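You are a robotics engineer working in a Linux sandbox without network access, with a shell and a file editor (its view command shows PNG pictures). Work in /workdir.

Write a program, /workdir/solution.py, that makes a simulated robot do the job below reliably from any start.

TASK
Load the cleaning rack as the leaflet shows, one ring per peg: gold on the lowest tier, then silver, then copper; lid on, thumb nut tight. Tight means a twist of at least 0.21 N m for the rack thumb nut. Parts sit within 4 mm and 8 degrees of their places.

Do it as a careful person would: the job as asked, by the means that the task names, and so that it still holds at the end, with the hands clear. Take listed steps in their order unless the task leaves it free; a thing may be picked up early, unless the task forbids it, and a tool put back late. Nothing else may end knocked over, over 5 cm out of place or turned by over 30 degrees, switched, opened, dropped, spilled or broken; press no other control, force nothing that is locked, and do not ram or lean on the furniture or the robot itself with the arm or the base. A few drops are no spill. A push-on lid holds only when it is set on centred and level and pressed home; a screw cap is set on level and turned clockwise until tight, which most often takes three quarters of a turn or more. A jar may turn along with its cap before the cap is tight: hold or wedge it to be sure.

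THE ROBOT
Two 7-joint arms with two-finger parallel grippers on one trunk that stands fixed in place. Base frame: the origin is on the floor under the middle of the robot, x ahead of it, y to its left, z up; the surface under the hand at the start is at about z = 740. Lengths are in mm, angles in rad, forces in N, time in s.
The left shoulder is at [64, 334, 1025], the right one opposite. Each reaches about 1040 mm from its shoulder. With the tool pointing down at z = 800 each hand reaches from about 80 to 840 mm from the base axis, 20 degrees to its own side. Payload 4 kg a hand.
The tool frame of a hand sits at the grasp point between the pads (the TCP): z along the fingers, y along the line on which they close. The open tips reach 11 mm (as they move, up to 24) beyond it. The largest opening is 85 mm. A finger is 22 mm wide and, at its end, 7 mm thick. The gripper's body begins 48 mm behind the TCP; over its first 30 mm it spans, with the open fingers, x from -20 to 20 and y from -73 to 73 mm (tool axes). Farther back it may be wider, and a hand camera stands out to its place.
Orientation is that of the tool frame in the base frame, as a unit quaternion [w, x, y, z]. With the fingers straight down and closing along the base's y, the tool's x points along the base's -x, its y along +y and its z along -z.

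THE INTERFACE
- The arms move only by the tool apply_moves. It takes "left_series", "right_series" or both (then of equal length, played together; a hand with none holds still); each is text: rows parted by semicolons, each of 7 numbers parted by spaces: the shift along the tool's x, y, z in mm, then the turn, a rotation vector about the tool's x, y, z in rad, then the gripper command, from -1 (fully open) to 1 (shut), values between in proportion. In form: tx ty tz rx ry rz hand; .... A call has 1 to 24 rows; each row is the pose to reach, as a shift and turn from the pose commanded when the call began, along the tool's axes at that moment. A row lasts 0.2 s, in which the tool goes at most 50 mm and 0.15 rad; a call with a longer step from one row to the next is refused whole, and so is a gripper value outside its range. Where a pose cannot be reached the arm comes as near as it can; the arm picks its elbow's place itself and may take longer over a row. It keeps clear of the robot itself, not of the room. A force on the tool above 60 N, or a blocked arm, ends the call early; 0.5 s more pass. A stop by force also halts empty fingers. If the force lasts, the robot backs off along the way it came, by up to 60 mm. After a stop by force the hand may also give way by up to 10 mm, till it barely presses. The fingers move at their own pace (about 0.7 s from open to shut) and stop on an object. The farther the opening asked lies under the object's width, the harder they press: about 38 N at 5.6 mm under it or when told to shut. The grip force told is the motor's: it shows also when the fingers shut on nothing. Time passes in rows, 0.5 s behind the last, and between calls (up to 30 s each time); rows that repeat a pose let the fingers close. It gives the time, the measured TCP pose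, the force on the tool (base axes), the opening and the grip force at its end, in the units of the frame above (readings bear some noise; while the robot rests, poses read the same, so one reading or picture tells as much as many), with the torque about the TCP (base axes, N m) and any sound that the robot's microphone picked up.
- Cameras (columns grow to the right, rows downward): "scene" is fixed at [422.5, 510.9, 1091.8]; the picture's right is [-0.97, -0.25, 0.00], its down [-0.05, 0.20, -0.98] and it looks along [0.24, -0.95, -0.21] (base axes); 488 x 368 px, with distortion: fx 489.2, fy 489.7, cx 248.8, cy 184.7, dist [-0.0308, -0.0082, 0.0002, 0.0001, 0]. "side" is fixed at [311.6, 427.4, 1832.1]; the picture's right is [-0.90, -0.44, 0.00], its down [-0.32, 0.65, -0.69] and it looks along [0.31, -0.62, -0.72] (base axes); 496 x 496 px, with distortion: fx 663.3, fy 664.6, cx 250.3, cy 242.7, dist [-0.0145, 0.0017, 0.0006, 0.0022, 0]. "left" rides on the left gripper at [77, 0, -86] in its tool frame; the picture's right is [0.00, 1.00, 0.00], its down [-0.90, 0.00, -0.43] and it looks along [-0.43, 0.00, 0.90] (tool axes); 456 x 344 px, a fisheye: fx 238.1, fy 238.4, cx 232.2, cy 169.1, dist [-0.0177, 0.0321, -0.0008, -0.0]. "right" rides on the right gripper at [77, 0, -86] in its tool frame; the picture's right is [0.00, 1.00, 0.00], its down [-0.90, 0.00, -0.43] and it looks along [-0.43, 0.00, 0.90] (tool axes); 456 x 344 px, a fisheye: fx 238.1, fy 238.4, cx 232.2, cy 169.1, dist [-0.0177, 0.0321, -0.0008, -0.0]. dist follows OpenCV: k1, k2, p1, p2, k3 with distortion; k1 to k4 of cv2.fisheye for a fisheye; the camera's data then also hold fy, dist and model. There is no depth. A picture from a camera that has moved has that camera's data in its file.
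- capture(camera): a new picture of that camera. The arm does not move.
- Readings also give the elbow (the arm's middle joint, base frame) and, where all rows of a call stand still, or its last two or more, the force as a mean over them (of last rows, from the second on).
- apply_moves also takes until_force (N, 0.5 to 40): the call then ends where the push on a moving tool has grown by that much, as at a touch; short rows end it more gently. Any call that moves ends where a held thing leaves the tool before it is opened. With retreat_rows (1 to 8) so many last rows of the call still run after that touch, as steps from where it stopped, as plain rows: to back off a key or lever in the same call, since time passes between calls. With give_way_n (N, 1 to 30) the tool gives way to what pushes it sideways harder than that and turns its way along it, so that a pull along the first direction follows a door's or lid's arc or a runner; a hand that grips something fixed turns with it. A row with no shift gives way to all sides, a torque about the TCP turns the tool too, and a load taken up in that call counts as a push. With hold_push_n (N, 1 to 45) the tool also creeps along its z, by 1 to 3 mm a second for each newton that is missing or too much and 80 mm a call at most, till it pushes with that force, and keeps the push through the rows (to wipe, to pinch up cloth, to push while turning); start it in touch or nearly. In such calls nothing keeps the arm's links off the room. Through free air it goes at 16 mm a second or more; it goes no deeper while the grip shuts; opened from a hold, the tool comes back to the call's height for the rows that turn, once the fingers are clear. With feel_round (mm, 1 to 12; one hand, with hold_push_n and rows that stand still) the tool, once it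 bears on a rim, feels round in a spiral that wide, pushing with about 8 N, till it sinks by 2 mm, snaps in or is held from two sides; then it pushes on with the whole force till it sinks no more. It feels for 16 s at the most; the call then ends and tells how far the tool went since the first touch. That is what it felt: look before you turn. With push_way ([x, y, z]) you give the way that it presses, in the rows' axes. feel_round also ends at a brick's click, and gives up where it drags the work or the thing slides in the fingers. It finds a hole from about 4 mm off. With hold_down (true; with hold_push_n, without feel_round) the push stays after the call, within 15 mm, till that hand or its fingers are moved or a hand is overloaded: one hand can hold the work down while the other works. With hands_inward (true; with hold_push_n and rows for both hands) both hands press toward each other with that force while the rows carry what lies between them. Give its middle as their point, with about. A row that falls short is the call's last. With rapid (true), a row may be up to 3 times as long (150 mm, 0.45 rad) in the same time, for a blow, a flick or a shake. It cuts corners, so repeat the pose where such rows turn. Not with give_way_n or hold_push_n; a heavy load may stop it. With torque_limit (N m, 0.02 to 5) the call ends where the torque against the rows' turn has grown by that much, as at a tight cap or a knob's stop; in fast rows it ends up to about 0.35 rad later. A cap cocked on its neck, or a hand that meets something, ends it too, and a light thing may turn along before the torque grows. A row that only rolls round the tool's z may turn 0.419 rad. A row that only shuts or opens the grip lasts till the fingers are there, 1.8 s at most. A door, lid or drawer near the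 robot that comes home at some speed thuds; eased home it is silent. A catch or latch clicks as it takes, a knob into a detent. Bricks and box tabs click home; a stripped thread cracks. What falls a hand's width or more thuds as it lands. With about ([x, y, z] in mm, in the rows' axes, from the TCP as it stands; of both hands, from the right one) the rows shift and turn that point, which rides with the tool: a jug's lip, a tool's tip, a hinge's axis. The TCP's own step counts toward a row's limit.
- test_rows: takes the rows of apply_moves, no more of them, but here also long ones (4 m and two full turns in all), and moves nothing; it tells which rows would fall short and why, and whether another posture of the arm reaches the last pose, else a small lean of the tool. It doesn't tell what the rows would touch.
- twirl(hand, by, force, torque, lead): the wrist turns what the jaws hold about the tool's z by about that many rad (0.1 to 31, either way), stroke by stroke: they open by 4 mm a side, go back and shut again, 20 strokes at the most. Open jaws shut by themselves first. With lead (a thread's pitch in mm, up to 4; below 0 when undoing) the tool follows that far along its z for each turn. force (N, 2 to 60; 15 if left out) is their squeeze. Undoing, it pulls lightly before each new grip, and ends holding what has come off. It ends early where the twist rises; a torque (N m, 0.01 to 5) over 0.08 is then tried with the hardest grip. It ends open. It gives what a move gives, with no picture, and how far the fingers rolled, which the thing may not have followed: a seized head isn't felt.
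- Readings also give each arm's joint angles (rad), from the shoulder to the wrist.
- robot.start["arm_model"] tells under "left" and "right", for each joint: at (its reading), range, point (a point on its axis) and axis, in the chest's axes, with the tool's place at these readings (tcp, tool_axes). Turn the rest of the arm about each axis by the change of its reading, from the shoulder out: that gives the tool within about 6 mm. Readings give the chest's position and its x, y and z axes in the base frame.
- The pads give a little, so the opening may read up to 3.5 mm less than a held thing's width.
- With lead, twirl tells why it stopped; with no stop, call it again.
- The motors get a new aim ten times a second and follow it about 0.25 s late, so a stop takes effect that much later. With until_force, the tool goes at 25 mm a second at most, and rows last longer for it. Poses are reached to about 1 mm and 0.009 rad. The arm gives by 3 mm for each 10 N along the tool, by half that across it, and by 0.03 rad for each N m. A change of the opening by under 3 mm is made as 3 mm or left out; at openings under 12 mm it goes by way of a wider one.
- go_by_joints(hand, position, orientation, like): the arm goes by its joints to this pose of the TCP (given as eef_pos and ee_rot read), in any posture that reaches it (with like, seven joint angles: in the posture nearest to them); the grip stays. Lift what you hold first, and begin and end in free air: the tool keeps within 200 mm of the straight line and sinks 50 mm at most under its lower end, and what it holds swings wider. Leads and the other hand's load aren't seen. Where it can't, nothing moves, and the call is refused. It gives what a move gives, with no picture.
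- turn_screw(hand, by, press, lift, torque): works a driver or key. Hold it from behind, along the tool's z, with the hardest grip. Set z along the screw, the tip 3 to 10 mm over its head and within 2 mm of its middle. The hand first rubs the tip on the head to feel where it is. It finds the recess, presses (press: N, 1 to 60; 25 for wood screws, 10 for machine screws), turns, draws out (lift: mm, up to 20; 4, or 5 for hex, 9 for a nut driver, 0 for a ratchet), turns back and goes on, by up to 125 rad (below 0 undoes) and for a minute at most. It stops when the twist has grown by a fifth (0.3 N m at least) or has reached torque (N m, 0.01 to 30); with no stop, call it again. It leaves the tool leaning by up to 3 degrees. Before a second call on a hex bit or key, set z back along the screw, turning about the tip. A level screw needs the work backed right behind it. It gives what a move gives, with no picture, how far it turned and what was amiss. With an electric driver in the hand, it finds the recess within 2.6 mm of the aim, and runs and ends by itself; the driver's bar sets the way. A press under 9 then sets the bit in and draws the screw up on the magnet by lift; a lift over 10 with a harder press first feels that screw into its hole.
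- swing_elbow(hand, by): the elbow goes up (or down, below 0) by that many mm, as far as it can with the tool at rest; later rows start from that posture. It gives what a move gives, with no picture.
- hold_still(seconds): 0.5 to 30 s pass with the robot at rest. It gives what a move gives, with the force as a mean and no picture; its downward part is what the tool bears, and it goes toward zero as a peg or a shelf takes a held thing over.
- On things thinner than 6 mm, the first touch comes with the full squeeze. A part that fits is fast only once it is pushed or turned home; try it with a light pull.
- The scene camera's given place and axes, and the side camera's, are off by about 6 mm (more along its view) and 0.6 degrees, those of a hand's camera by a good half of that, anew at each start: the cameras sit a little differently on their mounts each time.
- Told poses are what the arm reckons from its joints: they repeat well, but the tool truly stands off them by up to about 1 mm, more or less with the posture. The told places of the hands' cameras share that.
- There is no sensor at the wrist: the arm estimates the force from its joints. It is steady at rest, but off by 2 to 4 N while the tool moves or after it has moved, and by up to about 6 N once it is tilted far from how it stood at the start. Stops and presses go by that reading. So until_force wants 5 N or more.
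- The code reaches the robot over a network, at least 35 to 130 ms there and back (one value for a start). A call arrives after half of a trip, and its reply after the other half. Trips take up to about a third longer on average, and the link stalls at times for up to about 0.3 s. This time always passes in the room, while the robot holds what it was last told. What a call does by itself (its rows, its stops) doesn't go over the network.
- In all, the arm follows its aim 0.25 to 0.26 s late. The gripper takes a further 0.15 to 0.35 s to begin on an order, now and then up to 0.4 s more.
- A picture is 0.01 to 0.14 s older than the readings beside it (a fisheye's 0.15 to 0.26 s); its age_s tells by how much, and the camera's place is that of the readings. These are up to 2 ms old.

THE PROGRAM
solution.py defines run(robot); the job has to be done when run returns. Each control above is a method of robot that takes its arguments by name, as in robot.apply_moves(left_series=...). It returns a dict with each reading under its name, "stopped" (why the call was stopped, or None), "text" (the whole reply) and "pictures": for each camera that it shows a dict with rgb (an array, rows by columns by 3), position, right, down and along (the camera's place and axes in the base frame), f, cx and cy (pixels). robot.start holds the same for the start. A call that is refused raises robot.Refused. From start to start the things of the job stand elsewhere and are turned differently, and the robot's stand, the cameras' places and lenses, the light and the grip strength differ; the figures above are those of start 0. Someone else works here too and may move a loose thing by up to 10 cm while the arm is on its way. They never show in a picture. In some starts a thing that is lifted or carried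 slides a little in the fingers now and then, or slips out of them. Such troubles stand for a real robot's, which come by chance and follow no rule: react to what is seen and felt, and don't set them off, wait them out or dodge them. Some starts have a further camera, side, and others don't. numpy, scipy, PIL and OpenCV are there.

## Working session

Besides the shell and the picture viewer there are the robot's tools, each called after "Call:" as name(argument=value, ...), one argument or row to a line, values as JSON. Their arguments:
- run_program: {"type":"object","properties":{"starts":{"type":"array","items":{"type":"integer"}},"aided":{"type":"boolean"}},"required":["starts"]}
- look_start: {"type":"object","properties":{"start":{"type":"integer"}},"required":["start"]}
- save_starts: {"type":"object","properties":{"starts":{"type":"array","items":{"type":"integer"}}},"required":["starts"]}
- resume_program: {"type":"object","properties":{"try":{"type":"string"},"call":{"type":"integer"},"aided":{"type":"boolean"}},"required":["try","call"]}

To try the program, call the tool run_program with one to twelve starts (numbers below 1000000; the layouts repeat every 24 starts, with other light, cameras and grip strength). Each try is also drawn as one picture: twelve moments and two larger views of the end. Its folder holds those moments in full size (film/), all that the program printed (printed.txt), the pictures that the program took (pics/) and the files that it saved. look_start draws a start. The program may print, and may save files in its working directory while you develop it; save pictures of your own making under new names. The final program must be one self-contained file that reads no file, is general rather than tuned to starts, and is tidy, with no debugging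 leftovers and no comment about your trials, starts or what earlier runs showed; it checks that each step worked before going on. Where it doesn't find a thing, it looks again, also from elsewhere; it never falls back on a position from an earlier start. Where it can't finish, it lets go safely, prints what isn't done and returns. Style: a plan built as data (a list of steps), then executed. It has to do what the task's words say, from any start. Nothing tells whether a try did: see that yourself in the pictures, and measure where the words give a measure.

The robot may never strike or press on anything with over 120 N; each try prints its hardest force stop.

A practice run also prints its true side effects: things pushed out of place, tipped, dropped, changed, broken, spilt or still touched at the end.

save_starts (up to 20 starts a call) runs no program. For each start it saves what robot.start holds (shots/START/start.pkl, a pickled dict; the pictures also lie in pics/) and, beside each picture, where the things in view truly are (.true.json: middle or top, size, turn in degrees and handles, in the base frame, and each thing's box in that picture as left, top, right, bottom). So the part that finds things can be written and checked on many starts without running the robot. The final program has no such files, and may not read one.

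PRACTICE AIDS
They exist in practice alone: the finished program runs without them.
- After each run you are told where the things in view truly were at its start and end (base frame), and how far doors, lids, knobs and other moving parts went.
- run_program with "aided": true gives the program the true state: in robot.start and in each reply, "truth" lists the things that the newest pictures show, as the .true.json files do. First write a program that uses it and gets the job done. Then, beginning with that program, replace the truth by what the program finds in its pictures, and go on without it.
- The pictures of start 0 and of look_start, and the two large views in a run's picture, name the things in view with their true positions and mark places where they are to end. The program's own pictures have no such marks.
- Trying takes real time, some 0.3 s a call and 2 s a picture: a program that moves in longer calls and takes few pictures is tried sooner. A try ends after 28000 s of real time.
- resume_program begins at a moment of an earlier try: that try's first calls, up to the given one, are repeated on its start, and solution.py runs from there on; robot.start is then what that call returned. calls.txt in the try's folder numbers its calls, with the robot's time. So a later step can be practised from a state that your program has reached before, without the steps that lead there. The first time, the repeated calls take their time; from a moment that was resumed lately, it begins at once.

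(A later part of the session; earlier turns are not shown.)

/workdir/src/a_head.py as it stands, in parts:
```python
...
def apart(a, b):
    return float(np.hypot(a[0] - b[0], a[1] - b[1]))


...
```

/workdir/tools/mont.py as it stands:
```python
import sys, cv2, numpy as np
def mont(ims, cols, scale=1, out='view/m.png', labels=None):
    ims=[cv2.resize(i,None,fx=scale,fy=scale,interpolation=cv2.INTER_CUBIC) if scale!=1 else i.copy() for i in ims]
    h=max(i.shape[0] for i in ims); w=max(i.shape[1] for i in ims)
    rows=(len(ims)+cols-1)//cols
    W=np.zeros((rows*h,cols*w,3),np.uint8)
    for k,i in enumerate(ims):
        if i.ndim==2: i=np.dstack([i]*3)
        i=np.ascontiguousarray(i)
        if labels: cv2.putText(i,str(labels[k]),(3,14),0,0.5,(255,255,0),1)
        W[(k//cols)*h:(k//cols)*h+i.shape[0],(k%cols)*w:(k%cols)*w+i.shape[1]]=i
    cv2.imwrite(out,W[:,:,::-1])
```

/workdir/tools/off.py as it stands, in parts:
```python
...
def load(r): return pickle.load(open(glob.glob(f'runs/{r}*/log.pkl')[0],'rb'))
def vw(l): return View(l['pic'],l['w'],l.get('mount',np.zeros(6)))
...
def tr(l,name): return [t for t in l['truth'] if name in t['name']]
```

```bash
cd /workdir && cat src/c_spot.py tools/off.py tools/t1.py
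```

```text
@dataclass(eq=False)
class Part:
    kind: str
    place: np.ndarray  # middle of the underside
    score: float
    eye: np.ndarray  # where the camera stood
    turn: float = 0.0  # bearing of a peg, or of an inner hole of the lid


def discs(view, image, centre, reach, radii, count, slack):
    """Level circles whose size is right within the slack, as (middle, score)."""
    found = []
    for guess, edge in find_circles(view, image, centre, reach, radii, count if reach > max(radii) else 1):
        if edge > 0.3:
            middle, grown, share = fit_circle(view, image, guess, radii)
            if share > 0.35 and abs(grown) < slack:
                found.append((middle, edge * share))
    return found


def is_blue(colour):
    return colour is not None and colour[2] > 1.3 * colour[0]


def spot_stands(view, centre, reach):
    rise = (BASE_HEIGHT - 0.5) * UP
    return [Part('stand', middle - rise, score, view.place)
            for middle, score in discs(view, view.rgb, centre + rise, reach, [BASE_RADIUS], 5, 1.5)
            if not is_blue(tint(view, middle, 12, 42))]


def spot_tiers(view, centre, reach):
    rise = PLATE / 2 * UP
    return [Part('tier', middle - rise, score, view.place, match_holes(view, view.blue, middle + rise, TIER_HOLES, 120)[0])
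            for middle, score in discs(view, view.blue, centre + rise, reach, [TIER_RADIUS], 4, 2.0)
            if is_blue(tint(view, middle, 12, 42))]


def spot_nuts(view, centre, reach):
    rise = (NUT_HEIGHT - 1) * UP
    found = []
    for middle, score in discs(view, view.rgb, centre + rise, reach, [NUT_RADIUS], 12, 1.5):
        face, around = tint(view, middle, 6, 12), tint(view, middle, 19, 23)
        if face is not None and around is not None and face.max() < 1.5 * face.min() and face.sum() < 0.65 * around.sum():
            found.append(Part('nut', middle - rise, score, view.place))
    return found


def spot_rings(view, centre, reach):
    rise = (RING_HEIGHT - 0.5) * UP
    found = []
    for middle, score in discs(view, view.rgb, centre + rise, reach, [RING_BORE, RING_RADIUS], 14, 1.5):
        band, inside, around = (tint(view, middle, *span) for span in ((9.5, 10.5), (2, 6), (14, 17)))
        if band is None or inside is None or around is None or np.abs(inside - around).sum() > np.abs(band - around).sum():
            continue
        red, green, blue = band
        metal = 'silver' if red - blue < 0.38 * red else 'gold' if green - blue > 0.5 * (red - blue) else 'copper'
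        found.append(Part(metal, middle - rise, score, view.place))
    return found


def spot_lids(view, centre, reach):
    """Finds the lid by its pattern of holes, as its white rim may not stand out from the bench."""
    step = 0.7 * view.grain(centre)
    grid = level_grid(centre + PLATE * UP, reach + TIER_RADIUS, step)
    plan, seen = view.sample(view.grey, grid)
    dots = cv2.morphologyEx(plan, cv2.MORPH_BLACKHAT, np.ones((2 * int(3.5 / step) + 1,) * 2, np.uint8))
    seen = cv2.erode(seen.astype(np.float32), np.ones((5, 5)))
    dots = cv2.GaussianBlur(np.clip(dots - 4, 0, None) / (dots + 20), (0, 0), 0.7 / step) * seen
    half = int(TIER_RADIUS / step)

    def gather(field, angle, radius_shift=0.0):
        kernel = np.zeros((2 * half + 1,) * 2, np.float32)
        for radius, hole in LID_HOLES:
            column, row = np.round((radius + radius_shift) * spoke(angle + hole)[:2] / step).astype(int) + half
            kernel[row, column] = 1
        return cv2.filter2D(field, -1, kernel, borderType=cv2.BORDER_CONSTANT)

    angles = np.arange(0, 60, 2.5)
    scores = np.stack([(gather(dots, a) - gather(dots, a, -6.0)) / np.maximum(gather(seen, a), 12) for a in angles])
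    scores[:, np.hypot(grid[..., 0] - centre[0], grid[..., 1] - centre[1]) > reach] = 0
    best, row, column = np.unravel_index(scores.argmax(), scores.shape)
    middle, angle = grid[row, column], angles[best]
    for _ in range(3):
        terms, misses = [0.05 * np.eye(3)], [np.zeros(3)]
        for radius, hole in LID_HOLES:
            offsets = grid - middle - radius * spoke(angle + hole)
            weight = dots ** 2 * (np.hypot(offsets[..., 0], offsets[..., 1]) < 3.5)
            trust = np.sqrt(weight.max())
            terms.append(trust * np.c_[np.eye(2), np.radians(radius) * spoke(angle + hole + 90)[:2]])
            misses.append(trust * np.tensordot(weight, offsets, 2)[:2] / (weight.sum() + 1e-9))
        shift = np.linalg.lstsq(np.vstack(terms), np.concatenate(misses), None)[0]
        middle, angle = middle + at(shift, 0), angle + shift[2]
    return [Part('lid', middle - PLATE * UP, float(scores.max()), view.place, angle)] if scores.max() > 0.1 else []
import pickle,sys,glob
sys.path.insert(0,'tools')
from mont import mont
for f in ('a_head','b_view','c_spot'):
    try: exec(open(f'src/{f}.py').read())
    except FileNotFoundError: pass
np.set_printoptions(precision=2,suppress=True,linewidth=200)
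def load(r): return pickle.load(open(glob.glob(f'runs/{r}*/log.pkl')[0],'rb'))
def vw(l): return View(l['pic'],l['w'],l.get('mount',np.zeros(6)))
def plan(v,c,half=55,step=0.4):
    im,_=v.sample(v.rgb,level_grid(c,half,step)); return np.clip(im,0,255).astype(np.uint8)
def tr(l,name): return [t for t in l['truth'] if name in t['name']]
exec(open('tools/off.py').read())
import time,collections
fn={'tier':(spot_tiers,740),'stand':(spot_stands,740),'lid':(spot_lids,740),'nut':(spot_nuts,740),'ring':(spot_rings,756)}
kinds=sys.argv[1].split(',')
for r in ['007_start4','008_start5','008_start7','008_start13','008_start15']:
    L=load(r)
    for kind in kinds:
        f,z=fn[kind]; tp=[];fp=[];miss=[];err=[];t0=time.time()
        for i,l in enumerate(L):
            if not 1000<l['pic']['position'][2]<1050: continue
            v=vw(l); c=at(v.place+70*spoke(bearing(l['R'][:,0])),z)
            T=[t for t in tr(l,kind) if apart(t['centre'],c)<195]
            F=[p for p in f(v,c,210) if p.place[0]<885]
            for p in F:
                t=min(tr(l,kind),key=lambda t:apart(t['centre'],p.place),default=None)
                if t and apart(t['centre'],p.place)<12:
                    tp.append(p.score); err.append(apart(t['centre'],p.place))
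                    if kind=='ring' and p.kind not in t['name']: print('  wrong',i,p.kind,t['name'],p.score)
                    if kind in('tier','lid'):
                        e=wrap(p.turn-t['yaw']-30,120 if kind=='tier' else 60)
                        if abs(e)>4: print('  yaw',kind,i,round(e),round(p.score,2))
                else: fp.append((round(p.score,2),i,p.place[:2].round().tolist()))
            for t in T:
                if not any(apart(t['centre'],p.place)<12 for p in F):
                    ok=v.sample(v.grey,np.array(t['centre'])[None,None]+(30 if kind in('tier','lid','stand') else 14)*spoke(np.arange(0,360,20.))[None])[1].mean()
                    if ok>0.9: miss.append((i,int(apart(t['centre'],v.place))))
        print(r,kind,'tp',len(tp),np.percentile(tp,[0,25,50,100]) if tp else '','err',np.percentile(err,[50,100]) if tp else '','miss',miss[:10],'fp',sorted(fp)[::-1][:4],'%.1fs'%(time.time()-t0))
```

```bash
cd /workdir && cat tools/ex4_lib.py tools/ex5.py tools/ex6.py
```

```text
import pickle, sys
np.set_printoptions(precision=2, suppress=True, linewidth=200)
SHOULDER = np.array([62., -334, 1025])
def radial(p): return bearing(np.array(p) - SHOULDER)
class Arm:
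    def __init__(s, robot, side='right'):
        s.robot, s.side = robot, side
        s.grip = -1.0; s.log = []; s.mount = np.zeros(6)
        s.take(robot.start); s.truth = robot.start.get('truth')
    def take(s, r):
        s.last = r
        s.p = np.array(r[s.side + '_eef_pos'], float)
        w, x, y, z = r[s.side + '_ee_rot']
        s.R = Rotation.from_quat([x, y, z, w]).as_matrix()
        s.f = np.array(r[s.side + '_contact_force'], float)
        s.m = np.array(r[s.side + '_moment'], float)
        s.w = r[s.side + '_gripper_width']; s.q = np.array(r[s.side + '_joint angles'])
        return r
    def rows(s, p, R, grip, step=40, turn=0.13, hold=0):
        d = s.R.T @ (np.asarray(p, float) - s.p); w = turn_between(s.R, R)
        n = max(1, int(np.ceil(max(np.linalg.norm(d) / step, np.linalg.norm(w) / turn))))
        return [np.r_[d * k / n, w * k / n, grip] for k in list(range(1, n + 1)) + [n] * hold]
    def send(s, rows, **kw):
        txt = '; '.join(' '.join('%.4f' % v for v in r) for r in rows)
        r = s.take(s.robot.apply_moves(**{s.side + '_series': txt}, **kw)); s.trace(); return r
    def trace(s):
        with open('joints.txt', 'a') as f:
            print('%6.1f' % s.last['clock'], s.p.round(0), 'h %4.0f' % wrap(bearing(s.R[:, 0]) - radial(s.p)), 'q', np.degrees(s.q).round(0), 'el', np.round(s.last['right_elbow']), 'f', s.f, 'm', s.m, file=f)
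    def go(s, p=None, R=None, opening=None, step=40, hold=0, tag=None, **kw):
        p = s.p if p is None else p; R = s.R if R is None else R
        if opening is not None: s.grip = 1 - 2 * opening / 85
        t = s.last['clock']
        while True:
            rows = s.rows(p, R, s.grip, step, hold=hold)
            r = s.send(rows[:24], **kw)
            if len(rows) <= 24 or r['stopped']: break
        if tag: s.say(tag, 'dt %.1f n %d err' % (r['clock'] - t, len(rows)), s.p - p, np.degrees(turn_between(R, s.R)))
        return r
    def say(s, tag, *a):
        r = s.last
        extra = [l for l in r['text'].split('\n') if not l.startswith(('left', 'right_', 'chest', 'clock', 'right joints', 'truth'))]
        print('%-8s' % tag, *a, 'p', s.p, 'f', s.f, 'm', s.m, 'w', s.w, r['right_gripper_force'], r['stopped'] or '', extra or '')
    def look(s, tag=''):
        r = s.robot.capture(camera=s.side)
        pic = r['pictures'][s.side]; s.truth = r.get('truth')
        s.log.append(dict(tag=tag, pic=pic, p=s.p.copy(), R=s.R.copy(), w=s.w, truth=s.truth, mount=s.mount.copy())); s.save()
        return View(pic, s.w, s.mount)
    def cam_to(s, C, heading, lean, **kw):
        R = attitude(heading, lean)
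        return s.go(np.array(C, float) - R @ CAMERA, R, **kw)
    def save(s): pickle.dump(s.log, open('log.pkl', 'wb'))
    def flip(s):
        s.go([520, -420, 1000], attitude(-90, 0)); s.go([520, -420, 1000], attitude(0, 0))
    def get(s, name, near=None):
        T = [t for t in s.truth if name in t['name']]
        if near is not None: T.sort(key=lambda t: apart(t['centre'], near))
        return np.array(T[0]['centre']), T[0]
    def tell(s, name, near=None):
        t = s.get(name, near)[1]; print('    truth', t['name'], t['centre'], 'yaw', t['yaw'], 'tilt', t['tilt'], t['foot_top_z'])

def measure(v, image, guess, radii, reach=12):
    c, s = find_circles(v, image, guess, reach, radii)[0]
    return (*fit_circle(v, image, c, radii), s)

def calibrate(A, c):
    obs = []
    for dh, lean, dist in ((0, 40, 300), (0, 40, 180), (60, 40, 180), (-60, 40, 180), (0, 15, 200)):
        A.cam_to(at(c, 740 + dist), radial(c) + dh, lean, hold=2); v = A.look('cal')
        p = measure(v, v.blue, at(c, 741.5), [TIER_RADIUS], 20)[0]
        a, q = match_holes(v, v.blue, p, TIER_HOLES, 120)
        obs.append((v, v.pixel(p), p))
    def res(x):
        return np.concatenate([(v.remount(x[:6]).pixel(at(x[6:8], 741.5)) - uv) * v.grain(p) / 0.3 for v, uv, p in obs] + [x[:3] / 2.5, x[3:6] / 0.005])
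    r = least_squares(res, np.r_[np.zeros(6), c[:2]], x_scale=[1, 1, 1, .01, .01, .01, 1, 1])
    A.mount = r.x[:6]; print('mount', r.x[:3], np.degrees(r.x[3:6]), r.x[6:], r.fun[:10] * 0.3)
def corner(opening): return np.array([-11.0, 0, tip_reach(opening)])

def run(robot):
    sys.stdout = open('out.txt', 'w', buffering=1)
    A = Arm(robot); A.flip()
    A.cam_to([660, -400, 1110], 0, 25, hold=2); A.look('survey'); T0 = A.truth + robot.start['truth']
    tier = A.get('tier', [500, -500])[0]; st = A.get('stand')[0]
    calibrate(A, tier)
    def high(): A.go(at(A.p, max(A.p[2], 935)))
    def hover(c, z, h=None, lean=40, tag=''):
        h = radial(c) if h is None else h
        R = attitude(h, lean); p = at(c, z) - R @ CAMERA
        if apart(p, A.p) > 25: high(); A.go(at(p, max(p[2], 935)), R)
        A.go(p, R, hold=2); return A.look(tag)
    def rod_look(level):
        nonlocal st
        for k in range(3):
            v = hover(st, 1025, tag='rack%d' % level); s2 = A.get('stand')[0]
            if apart(s2, st) < 3: break
            st = s2
        if level == 0: c = measure(v, v.rgb, at(st, 751.5), [BASE_RADIUS]); yaw = None
        else:
            c = measure(v, v.blue, at(st, 753.5 + 31 * (level - 1)), [TIER_RADIUS]); yaw = match_holes(v, v.blue, c[0], TIER_HOLES, 120)
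        tip = measure(v, v.rgb, at(c[0], 873), [3.3], 2)
        print('rack', level, c, yaw, 'tip', tip); A.tell('stand')
        return (c[0] if level == 0 else tip[0]), (yaw[0] if yaw else None), c[0]
    def pick(c, zc, w, h, lean=40, off=0):
        R = attitude(h, lean); k = corner(w) + R.T @ (off * spoke(h))
        A.go(at(c, zc + 35) - R @ k, R, w + 14, hold=3)
        A.go(at(c, zc) - R @ k, R, step=12, hold=1, tag='down')
        A.go(opening=0, hold=1, tag='shut')
    def thread(name, c, level, h, rod):
        R = attitude(radial(rod), 40); lid = name == 'lid'
        pick(c, 746 if lid else 754, 16, h); held = A.R.T @ (at(c, 740) - A.p)
        high(); A.go(at(rod, 890) - R @ held, R); A.go(at(rod, 879) - R @ held, R, hold=2, tag='over')
        v = A.look('over'); g = A.p + A.R @ held
        rim = measure(v, v.rgb if lid else v.blue, g + 1.5 * UP, [TIER_RADIUS], 5); print('rim', rim, 'off', rim[0] - rod)
        A.go(A.p + at(rod - rim[0], -14), R, step=1, until_force=6, tag='enter'); A.look('in')
        if A.last['stopped']:
            A.send([[0, 0, 0, 0, 0, 0, 1]] * 2, hold_push_n=8, feel_round=4, push_way=(A.R.T @ -UP).tolist()); A.say('feel'); print(A.last['text'][:400])
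        z = 752 + 31 * level; g = A.p + A.R @ held
        A.go(A.p + [0, 0, z - 4 - g[2]], R, step=5, until_force=8, tag='slide'); print('bottom', A.p + A.R @ held); A.look('seated'); A.tell(name, rod); A.tell('stand')
        A.go(opening=30, hold=1); A.go(A.p - 50 * A.R[:, 2]); high(); A.go(opening=85)
    def ring(name, level, centre, a):
        c = [np.array(t['centre']) for t in T0 if name in t['name'] and not any(apart(t['centre'], u) < 5 for u in used)][0]; used.append(c)
        v = hover(c, 935, tag='ring'); r = measure(v, v.rgb, at(c, 763.5), [RING_BORE, RING_RADIUS], 6); print('ring', c, r); c = r[0]
        pick(c, 757, 22, radial(c)); held = A.R.T @ (at(c, 756) - A.p); high(); A.tell(name, c)
        h = a + 180; R = attitude(h, 40); z = 755 + 31 * level; peg = centre + PEG_ORBIT * spoke(a)
        A.go(at(peg - 25 * spoke(h), 905) - R @ held, R); A.go(at(peg - 10 * spoke(h), z + 30) - R @ held, R);  A.go(at(peg, z + 26) - R @ held, R, hold=2, tag='overpeg'); v = A.look('overpeg')
        g = A.p + A.R @ held; r = measure(v, v.rgb, g + 7.5 * UP, [RING_BORE, RING_RADIUS], 4)
        t = measure(v, v.blue, at(centre, z - 1.5), [TIER_RADIUS], 5); y = match_holes(v, v.blue, t[0], TIER_HOLES, 120)
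        peg = t[0] + PEG_ORBIT * spoke(a + wrap(y[0] - a, 120)); print('held', r[0] - g, r[1:], 'tier', t, y, wrap(y[0] - a, 120))
        A.go(A.p + at(peg - r[0], -24.5), R, step=3, until_force=7, hold=1, tag='onpeg'); A.look('onpeg')
        A.go(opening=31, hold=1); A.go(A.p + 30 * UP - 10 * spoke(h), hold=2); A.look('left'); A.tell(name, peg); A.go(A.p + 40 * UP - 30 * spoke(h)); high(); A.go(opening=85)
    def spin(centre, level, h0, h1):
        hover(centre, 1030, h0); pick(centre, 752 + 31 * level + 16, 16, h0)
        k = A.R.T @ (at(centre, A.p[2]) - A.p); n = int(abs(h1 - h0) / 7) + 1
        rows = [np.r_[A.R.T @ (at(centre, A.p[2]) - attitude(h, 40) @ k - A.p), turn_between(A.R, attitude(h, 40)), 1] for h in np.linspace(h0, h1, n + 1)[1:]]
        A.send(rows); A.say('spin'); A.tell('stand'); A.go(opening=30, hold=1); A.go(A.p - 50 * A.R[:, 2]); high(); A.go(opening=85)
    used = []; tiers = sorted({tuple(t['centre']) for t in T0 if 'tier' in t['name']}, reverse=True)
    for level, name in enumerate(('gold', 'silver', 'copper')):
        rod, _, _ = rod_look(level); c = np.array(tiers[level])
        v = hover(c, 935, tag='tier'); c = measure(v, v.blue, at(c, 741.5), [TIER_RADIUS])[0]; yaw = match_holes(v, v.blue, c, TIER_HOLES, 120)[0]
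        dh = wrap(yaw - radial(c), 120); print('dh', dh)
        thread('tier', c, level, radial(c) + dh, rod)
        rod, yaw, centre = rod_look(level + 1); b = radial(rod) + 180
        a = b + 60 + wrap(yaw - b - 60, 120)
        ring(name, level, centre, a); ring(name, level, centre, a - 120)
        rod, yaw, centre = rod_look(level + 1)
        spin(centre, level, radial(rod) + 60, radial(rod) - 60)
        rod, yaw, centre = rod_look(level + 1); ring(name, level, centre, b + 60 + wrap(yaw - b - 60, 120))
    rod, _, _ = rod_look(3)
    c = [np.array(t['centre']) for t in T0 if 'lid' in t['name']][0]
    v = hover(c, 935, tag='lid'); r = measure(v, v.rgb, at(c, 742), [TIER_RADIUS]); print('lid', r, match_holes(v, v.grey, r[0], LID_HOLES, 60))
    thread('lid', r[0], 3, radial(c), rod)
    hover(rod, 1025, tag='done'); print('mount', A.mount.tolist())

def run(robot):
    sys.stdout = open('out.txt', 'w', buffering=1)
    A = Arm(robot); A.flip()
    A.cam_to([660, -400, 1110], 0, 25, hold=2); A.look('survey'); T0 = A.truth + robot.start['truth']
    tier = A.get('tier', [500, -500])[0]; st = A.get('stand')[0]
    calibrate(A, tier)
    def high(): A.go(at(A.p, max(A.p[2], 935)))
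    def hover(c, z, h=None, lean=40, tag=''):
        h = radial(c) if h is None else h
        R = attitude(h, lean); p = at(c, z) - R @ CAMERA
        if apart(p, A.p) > 25: high(); A.go(at(p, max(p[2], 935)), R)
        A.go(p, R, hold=2); return A.look(tag)
    def rod_look(level):
        nonlocal st
        for k in range(3):
            v = hover(st, 1025, tag='rack%d' % level); s2 = A.get('stand')[0]
            if apart(s2, st) < 3: break
            st = s2
        if level == 0: c = measure(v, v.rgb, at(st, 751.5), [BASE_RADIUS]); yaw = None
        else:
            c = measure(v, v.blue, at(st, 753.5 + 31 * (level - 1)), [TIER_RADIUS]); yaw = match_holes(v, v.blue, c[0], TIER_HOLES, 120)
        tip = measure(v, v.rgb, at(c[0], 873), [3.3], 2)
        print('rack', level, c, yaw, 'tip', tip); A.tell('stand')
        return (c[0] if level == 0 else tip[0]), (yaw[0] if yaw else None), c[0]
    def pick(c, zc, w, h, lean=40, off=0):
        R = attitude(h, lean); k = corner(w) + R.T @ (off * spoke(h))
        A.go(at(c, zc + 35) - R @ k, R, w + 14, hold=3)
        A.go(at(c, zc) - R @ k, R, step=12, hold=1, tag='down')
        A.go(opening=0, hold=1, tag='shut')
    def thread(name, c, level, h, rod):
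        R = attitude(radial(rod), 40); lid = name == 'lid'
        pick(c, 746 if lid else 754, 16, h); held = A.R.T @ (at(c, 740) - A.p)
        high(); A.go(at(rod, 890) - R @ held, R); A.go(at(rod, 879) - R @ held, R, hold=2, tag='over')
        v = A.look('over'); g = A.p + A.R @ held
        rim = measure(v, v.rgb if lid else v.blue, g + 1.5 * UP, [TIER_RADIUS], 5); print('rim', rim, 'off', rim[0] - rod)
        A.go(A.p + at(rod - rim[0], -14), R, step=1, until_force=6, tag='enter'); A.look('in')
        if A.last['stopped']:
            A.send([[0, 0, 0, 0, 0, 0, 1]] * 2, hold_push_n=8, feel_round=4, push_way=(A.R.T @ -UP).tolist()); A.say('feel'); print(A.last['text'][:400])
        z = 752 + 31 * level; g = A.p + A.R @ held
        A.go(A.p + [0, 0, z - 4 - g[2]], R, step=5, until_force=8, tag='slide'); print('bottom', A.p + A.R @ held); A.look('seated'); A.tell(name, rod); A.tell('stand')
        A.go(opening=30, hold=1); A.go(A.p - 50 * A.R[:, 2]); high(); A.go(opening=85)
    tiers = sorted({tuple(t['centre']) for t in T0 if 'tier' in t['name']}, reverse=True)
    for level in range(3):
        rod, _, _ = rod_look(level); c = np.array(tiers[level])
        v = hover(c, 935, tag='tier'); c = measure(v, v.blue, at(c, 741.5), [TIER_RADIUS])[0]
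        thread('tier', c, level, radial(c), rod)
    rod, _, _ = rod_look(3)
    c = [np.array(t['centre']) for t in T0 if 'lid' in t['name']][0]
    v = hover(c, 935, tag='lid'); r = measure(v, v.rgb, at(c, 742), [TIER_RADIUS]); print('lid', r, match_holes(v, v.grey, r[0], LID_HOLES, 60))
    thread('lid', r[0], 3, radial(c), rod)
    v = hover(rod, 1025, tag='done'); print('mount', A.mount.tolist())
    rod = measure(v, v.rgb, at(rod, 873), [3.3], 3); print('rod', rod); rod = rod[0]
    c = [np.array(t['centre']) for t in T0 if 'nut' in t['name']][0]
    v = hover(c, 935, tag='nut'); r = measure(v, v.rgb, at(c, 757), [NUT_RADIUS]); print('nut', r, c); c = r[0]
    pick(c, 745, 29, radial(c)); held = A.R.T @ (at(c, 740) - A.p)
    R = attitude(radial(rod) + 60, 40)
    high(); A.go(at(rod, 895) - R @ held, R); A.go(at(rod, 879) - R @ held, R, hold=2, tag='over')
    v = A.look('over'); g = A.p + A.R @ held
    rim = measure(v, v.rgb, g + 17 * UP, [NUT_RADIUS], 5); bore = measure(v, v.rgb, g + 18 * UP, [NUT_BORE], 4); print('rim', rim, bore, 'off', rim[0] - rod)
    A.go(A.p + at(rod - rim[0], -20), R, step=1, until_force=6, tag='enter'); A.look('in'); print('bottom', A.p + A.R @ held, 'held', held.tolist(), 'rod', rod.tolist()); A.tell('nut'); A.tell('stand')
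    A.go(opening=46, hold=1); A.go(A.p - 40 * A.R[:, 2]); A.look('free'); A.tell('nut'); A.tell('stand')
    R = attitude(radial(rod), 0)
    A.go(at(rod, 925), R, hold=2, tag='above')
    A.go(at(rod, 895), R, step=10, hold=1, tag='down')
    r = A.take(robot.twirl(hand='right', by=31, force=10, lead=1.25)); A.say('twirl'); A.trace()
    A.look('tw'); A.tell('nut'); A.tell('stand'); A.tell('lid')
```

```bash
cd /workdir && cat shots/0/pics/000_side.true.json | head -c 3000; echo; ls shots/0 shots/0/pics; cat tools/mont.py tools/summ.py tools/show.sh; ls runs; ls runs/012_start10 runs/012_start10/film
```

```text
{"time_s": 0.0, "things": [{"name": "cleaning rack stand", "centre": [784.0, -378.0, 807.0], "size": [96.0, 96.0, 134.0], "yaw": 85.0, "tilt": 0, "foot_top_z": [740.0, 874.0], "box": [197, 239, 242, 299]}, {"name": "peg tier", "centre": [579.0, -580.0, 756.0], "size": [91.0, 91.0, 31.0], "yaw": -89.0, "tilt": 0, "foot_top_z": [740.0, 771.0], "box": [323, 234, 364, 267]}, {"name": "plain gold ring", "centre": [640.0, -178.0, 760.0], "size": [22.0, 22.0, 8.0], "yaw": -90.0, "tilt": 0, "foot_top_z": [756.0, 764.0], "box": [231, 369, 243, 382]}, {"name": "plain gold ring", "centre": [696.0, -282.0, 760.0], "size": [22.0, 22.0, 8.0], "yaw": -88.0, "tilt": 0, "foot_top_z": [756.0, 764.0], "box": [230, 319, 241, 330]}, {"name": "plain gold ring", "centre": [750.0, -230.0, 760.0], "size": [22.0, 22.0, 8.0], "yaw": -90.0, "tilt": 0, "foot_top_z": [756.0, 764.0], "box": [194, 328, 205, 340]}, {"name": "peg tier", "centre": [705.0, -545.0, 756.0], "size": [91.0, 91.0, 31.0], "yaw": -65.0, "tilt": 0, "foot_top_z": [740.0, 771.0], "box": [265, 228, 305, 259]}, {"name": "plain silver ring", "centre": [640.0, -230.0, 760.0], "size": [22.0, 22.0, 8.0], "yaw": -90.0, "tilt": 0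, "foot_top_z": [756.0, 764.0], "box": [244, 349, 255, 360]}, {"name": "plain silver ring", "centre": [695.0, -178.0, 760.0], "size": [22.0, 22.0, 8.0], "yaw": -90.0, "tilt": 0, "foot_top_z": [756.0, 764.0], "box": [205, 359, 217, 370]}, {"name": "plain silver ring", "centre": [750.0, -282.0, 760.0], "size": [22.0, 22.0, 8.0], "yaw": -90.0, "tilt": 0, "foot_top_z": [756.0, 764.0], "box": [207, 309, 218, 320]}, {"name": "peg tier", "centre": [820.0, -545.0, 756.0], "size": [91.0, 91.0, 31.0], "yaw": -40.0, "tilt": 0, "foot_top_z": [740.0, 771.0], "box": [220, 212, 260, 243]}, {"name": "plain copper ring", "centre": [640.0, -282.0, 760.0], "size": [22.0, 22.0, 8.0], "yaw": -90.0, "tilt": 0, "foot_top_z": [756.0, 764.0], "box": [255, 329, 267, 341]}, {"name": "plain copper ring", "centre": [695.0, -230.0, 760.0], "size": [22.0, 22.0, 8.0], "yaw": -90.0, "tilt": 0, "foot_top_z": [756.0, 764.0], "box": [218, 338, 230, 350]}, {"name": "plain copper ring", "centre": [750.0, -178.0, 760.0], "size": [22.0, 22.0, 8.0], "yaw": -90.0, "tilt": 0, "foot_top_z": [756.0, 764.0], "box": [181, 348, 192, 359]}, {"name": "rack lid", "centre": [635.0, -383.0, 749.0], "size": [91.0, 91.0, 17.0], "yaw": 94.0, "tilt": 0, "foot_top_z": [740.0, 757.0], "box": [262, 288, 306, 323]}, {"name": "rack thumb nut", "centre": [568.0, -275.0, 749.0], "size": [30.0, 30.0, 18.0], "yaw": -124.0, "tilt": 0, "foot_top_z": [740.0, 758.0], "box": [286, 345, 300, 361]}, {"name": "rouge bar", "centre": [585.0, -65.0, 767.0], "size": [22.0, 40.0, 55.0], "yaw": -96.0, "tilt": 0, "foot_top_z": [740.0, 795.0], "box": [223, 418, 249, 453]}]}
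shots/0:
pics
start.pkl

shots/0/pics:
000_left.json
000_left.png
000_left.true.json
000_right.json
000_right.png
000_right.true.json
000_scene.json
000_scene.png
000_scene.true.json
000_side.json
000_side.png
000_side.true.json
import sys, cv2, numpy as np
def mont(ims, cols, scale=1, out='view/m.png', labels=None):
    ims=[cv2.resize(i,None,fx=scale,fy=scale,interpolation=cv2.INTER_CUBIC) if scale!=1 else i.copy() for i in ims]
    h=max(i.shape[0] for i in ims); w=max(i.shape[1] for i in ims)
    rows=(len(ims)+cols-1)//cols
    W=np.zeros((rows*h,cols*w,3),np.uint8)
    for k,i in enumerate(ims):
        if i.ndim==2: i=np.dstack([i]*3)
        i=np.ascontiguousarray(i)
        if labels: cv2.putText(i,str(labels[k]),(3,14),0,0.5,(255,255,0),1)
        W[(k//cols)*h:(k//cols)*h+i.shape[0],(k%cols)*w:(k%cols)*w+i.shape[1]]=i
    cv2.imwrite(out,W[:,:,::-1])
import pickle, json, glob, numpy as np
for i in range(24):
    s=pickle.load(open(f'shots/{i}/start.pkl','rb'))
    th={}
    for f in glob.glob(f'shots/{i}/pics/*.true.json'):
        for t in json.load(open(f))['things']:
            th[(t['name'],tuple(t['centre']))]=t
    g=lambda n:[ (int(t['centre'][0]),int(t['centre'][1])) for t in th.values() if n in t['name']]
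    odd=[(t['name'],t['centre'],t['tilt']) for t in th.values() if 'ring' in t['name'] and (t['centre'][2]!=760 or t['tilt'])]
    print(i,'side' in s['pictures'],'R',[int(x) for x in s['right_eef_pos']],'L',[int(x) for x in s['left_eef_pos']],'st',g('stand'),'ti',g('tier'),'lid',g('lid'),'nut',g('nut'),'g',g('gold')[:1],len(g('ring')),odd, [t['foot_top_z'][0] for t in th.values() if 'stand' in t['name']])
sed 's/np.float64//g; s/array//g' $1 | sed -E 's/([0-9]\.[0-9]{2})[0-9]+/\1/g; s/ +/ /g; s/stopped in row ([0-9]+) \(right hand\): the force on the tool changed.*/FORCE \1/' | cut -c1-220
003_start4
004_start0
005_start0
006_start4
007_start4
008_start13
008_start15
008_start5
008_start7
009_start3
010_start10
011_start10
012_start10
013_start10
014_start10
015_start0
015_start1
015_start10
015_start2
015_start30
015_start31
016_start2
017_start2
018_start2
019_start10
runs/012_start10:
calls.txt
film
film.png
joints.txt
log.pkl
out.txt
pics
printed.txt
solution.py

runs/012_start10/film:
00_0s.png
01_20s.png
02_46s.png
03_65s.png
04_92s.png
05_110s.png
06_138s.png
07_163s.png
08_282s.png
09_384s.png
10_528s.png
11_602s.png
```

View /workdir/start0/pics/000_side.png

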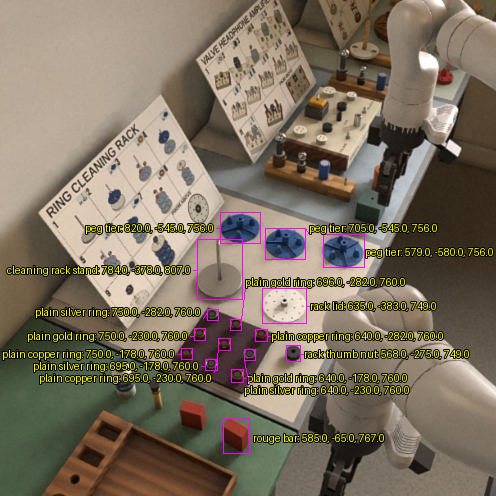

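```bash
cd /workdir && python3 tools/summ.py | cut -c1-230
```

```text
0 True R [483, -483, 1054] L [376, 14, 991] st [(784, -378)] ti [(579, -580), (705, -545), (820, -545)] lid [(635, -383)] nut [(568, -275)] g [(640, -178)] 9 [] [740.0]
1 True R [407, -411, 1088] L [376, 4, 1022] st [(732, -424)] ti [(565, -580), (705, -595), (820, -595)] lid [(569, -430)] nut [(832, -380)] g [(640, -228)] 9 [] [740.0]
2 True R [480, -401, 998] L [375, -23, 1053] st [(742, -329)] ti [(555, -467), (689, -506), (820, -495)] lid [(568, -323)] nut [(556, -207)] g [(640, -128)] 9 [] [740.0]
3 True R [542, -521, 990] L [375, 25, 1026] st [(714, -352)] ti [(567, -548), (705, -495), (820, -495)] lid [(585, -341)] nut [(575, -237)] g [(640, -128)] 9 [] [740.0]
4 True R [413, -457, 1091] L [375, -11, 1006] st [(782, -315)] ti [(539, -540), (687, -446), (820, -495)] lid [(538, -312)] nut [(551, -196)] g [(640, -128)] 9 [('plain gold ring', [730.0, -176.0, 756.0], 23)] [740.0]
5 True R [400, -538, 1091] L [454, -71, 1046] st [(690, -449)] ti [(567, -646), (808, -469), (762, -648)] lid [(571, -448)] nut [(566, -236)] g [(640, -228)] 9 [] [740.0]
6 True R [508, -488, 1027] L [375, 20, 1026] st [(725, -393)] ti [(528, -530), (671, -532), (815, -589)] lid [(583, -386)] nut [(829, -292)] g [(640, -178)] 9 [] [740.0]
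7 True R [522, -515, 1032] L [541, -45, 1089] st [(676, -356)] ti [(556, -538), (692, -487), (820, -495)] lid [(539, -341)] nut [(841, -263)] g [(640, -128)] 9 [] [740.0]
8 True R [510, -479, 1017] L [542, 24, 1067] st [(707, -356)] ti [(567, -422), (705, -495), (820, -495)] lid [(542, -263)] nut [(819, -264)] g [(640, -128)] 9 [] [740.0]
9 True R [484, -576, 1011] L [375, -4, 982] st [(757, -442)] ti [(561, -591), (691, -603), (820, -595)] lid [(564, -417)] nut [(550, -308)] g [(640, -228)] 9 [] [740.0]
10 True R [467, -590, 1014] L [375, -14, 1025] st [(722, -375)] ti [(560, -605), (705, -545), (820, -545)] lid [(587, -404)] nut [(547, -273)] g [(640, -178)] 9 [] [740.0]
11 True R [544, -545, 993] L [374, -38, 1040] st [(705, -390)] ti [(545, -495), (691, -529), (820, -545)] lid [(553, -334)] nut [(831, -375)] g [(640, -178)] 9 [] [740.0]
12 True R [470, -609, 1026] L [375, -27, 1090] st [(751, -370)] ti [(573, -506), (697, -534), (820, -545)] lid [(569, -369)] nut [(550, -253)] g [(640, -178)] 9 [] [740.0]
13 True R [403, -503, 1091] L [373, -51, 997] st [(685, -403)] ti [(571, -584), (705, -545), (829, -559)] lid [(544, -221)] nut [(808, -421)] g [(640, -178)] 9 [] [740.0]
14 True R [459, -427, 1047] L [540, 55, 1088] st [(765, -343)] ti [(564, -518), (698, -538), (820, -504)] lid [(553, -347)] nut [(541, -225)] g [(640, -128)] 9 [] [740.0]
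15 True R [551, -510, 997] L [376, 13, 1009] st [(743, -402)] ti [(558, -532), (690, -552), (820, -545)] lid [(558, -380)] nut [(528, -172)] g [(640, -178)] 9 [] [740.0]
16 True R [489, -444, 1056] L [376, -3, 1038] st [(750, -380)] ti [(570, -593), (704, -528), (820, -545)] lid [(566, -438)] nut [(542, -268)] g [(640, -178)] 9 [] [740.0]
17 True R [524, -539, 988] L [376, -11, 1047] st [(693, -359)] ti [(672, -528), (819, -354), (805, -534)] lid [(568, -351)] nut [(559, -203)] g [(640, -128)] 9 [] [740.0]
18 True R [377, -528, 1039] L [376, -12, 1033] st [(770, -440)] ti [(563, -563), (705, -595), (820, -595)] lid [(555, -417)] nut [(532, -262)] g [(640, -228)] 9 [] [740.0]
19 True R [426, -459, 1085] L [375, -6, 1052] st [(741, -376)] ti [(572, -550), (702, -529), (820, -545)] lid [(564, -411)] nut [(841, -240)] g [(640, -178)] 9 [] [740.0]
20 True R [374, -558, 1070] L [374, -43, 1076] st [(773, -447)] ti [(576, -622), (705, -595), (820, -595)] lid [(633, -448)] nut [(552, -276)] g [(640, -228)] 9 [] [740.0]
21 True R [488, -570, 992] L [376, 13, 1038] st [(763, -345)] ti [(583, -482), (705, -495), (820, -495)] lid [(532, -122)] nut [(651, -307)] g [(639, -128)] 9 [] [740.0]
22 True R [483, -576, 1056] L [375, 11, 1028] st [(771, -347)] ti [(554, -510), (682, -507), (813, -519)] lid [(585, -378)] nut [(532, -201)] g [(640, -128)] 9 [] [740.0]
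23 True R [523, -514, 1034] L [376, 0, 990] st [(775, -344)] ti [(552, -505), (699, -497), (820, -495)] lid [(653, -348)] nut [(577, -248)] g [(640, -128)] 9 [] [740.0]
```

```bash
cd /workdir && cat > tools/t2.py <<'EOF'
exec(open('tools/off.py').read())
ims=[];lab=[]
for r in ['008_start13','008_start5','008_start15','007_start4']:
    L=load(r); n=0
    for i,l in enumerate(L):
        T=tr(l,'stand')
        if not T: continue
        v=vw(l); c=np.array(T[0]['centre'])
        if apart(c,v.place)<200 and n<4 and v.place[2]>1000:
            ims.append(np.clip(v.rgb,0,255).astype(np.uint8)); lab.append('%s %d d%d z%d'%(r[4:],i,apart(c,v.place),v.place[2])); n+=1
mont(ims,4,1,'view/m.png',lab)
EOF
python3 tools/t2.py
```

```text
(no output)
```

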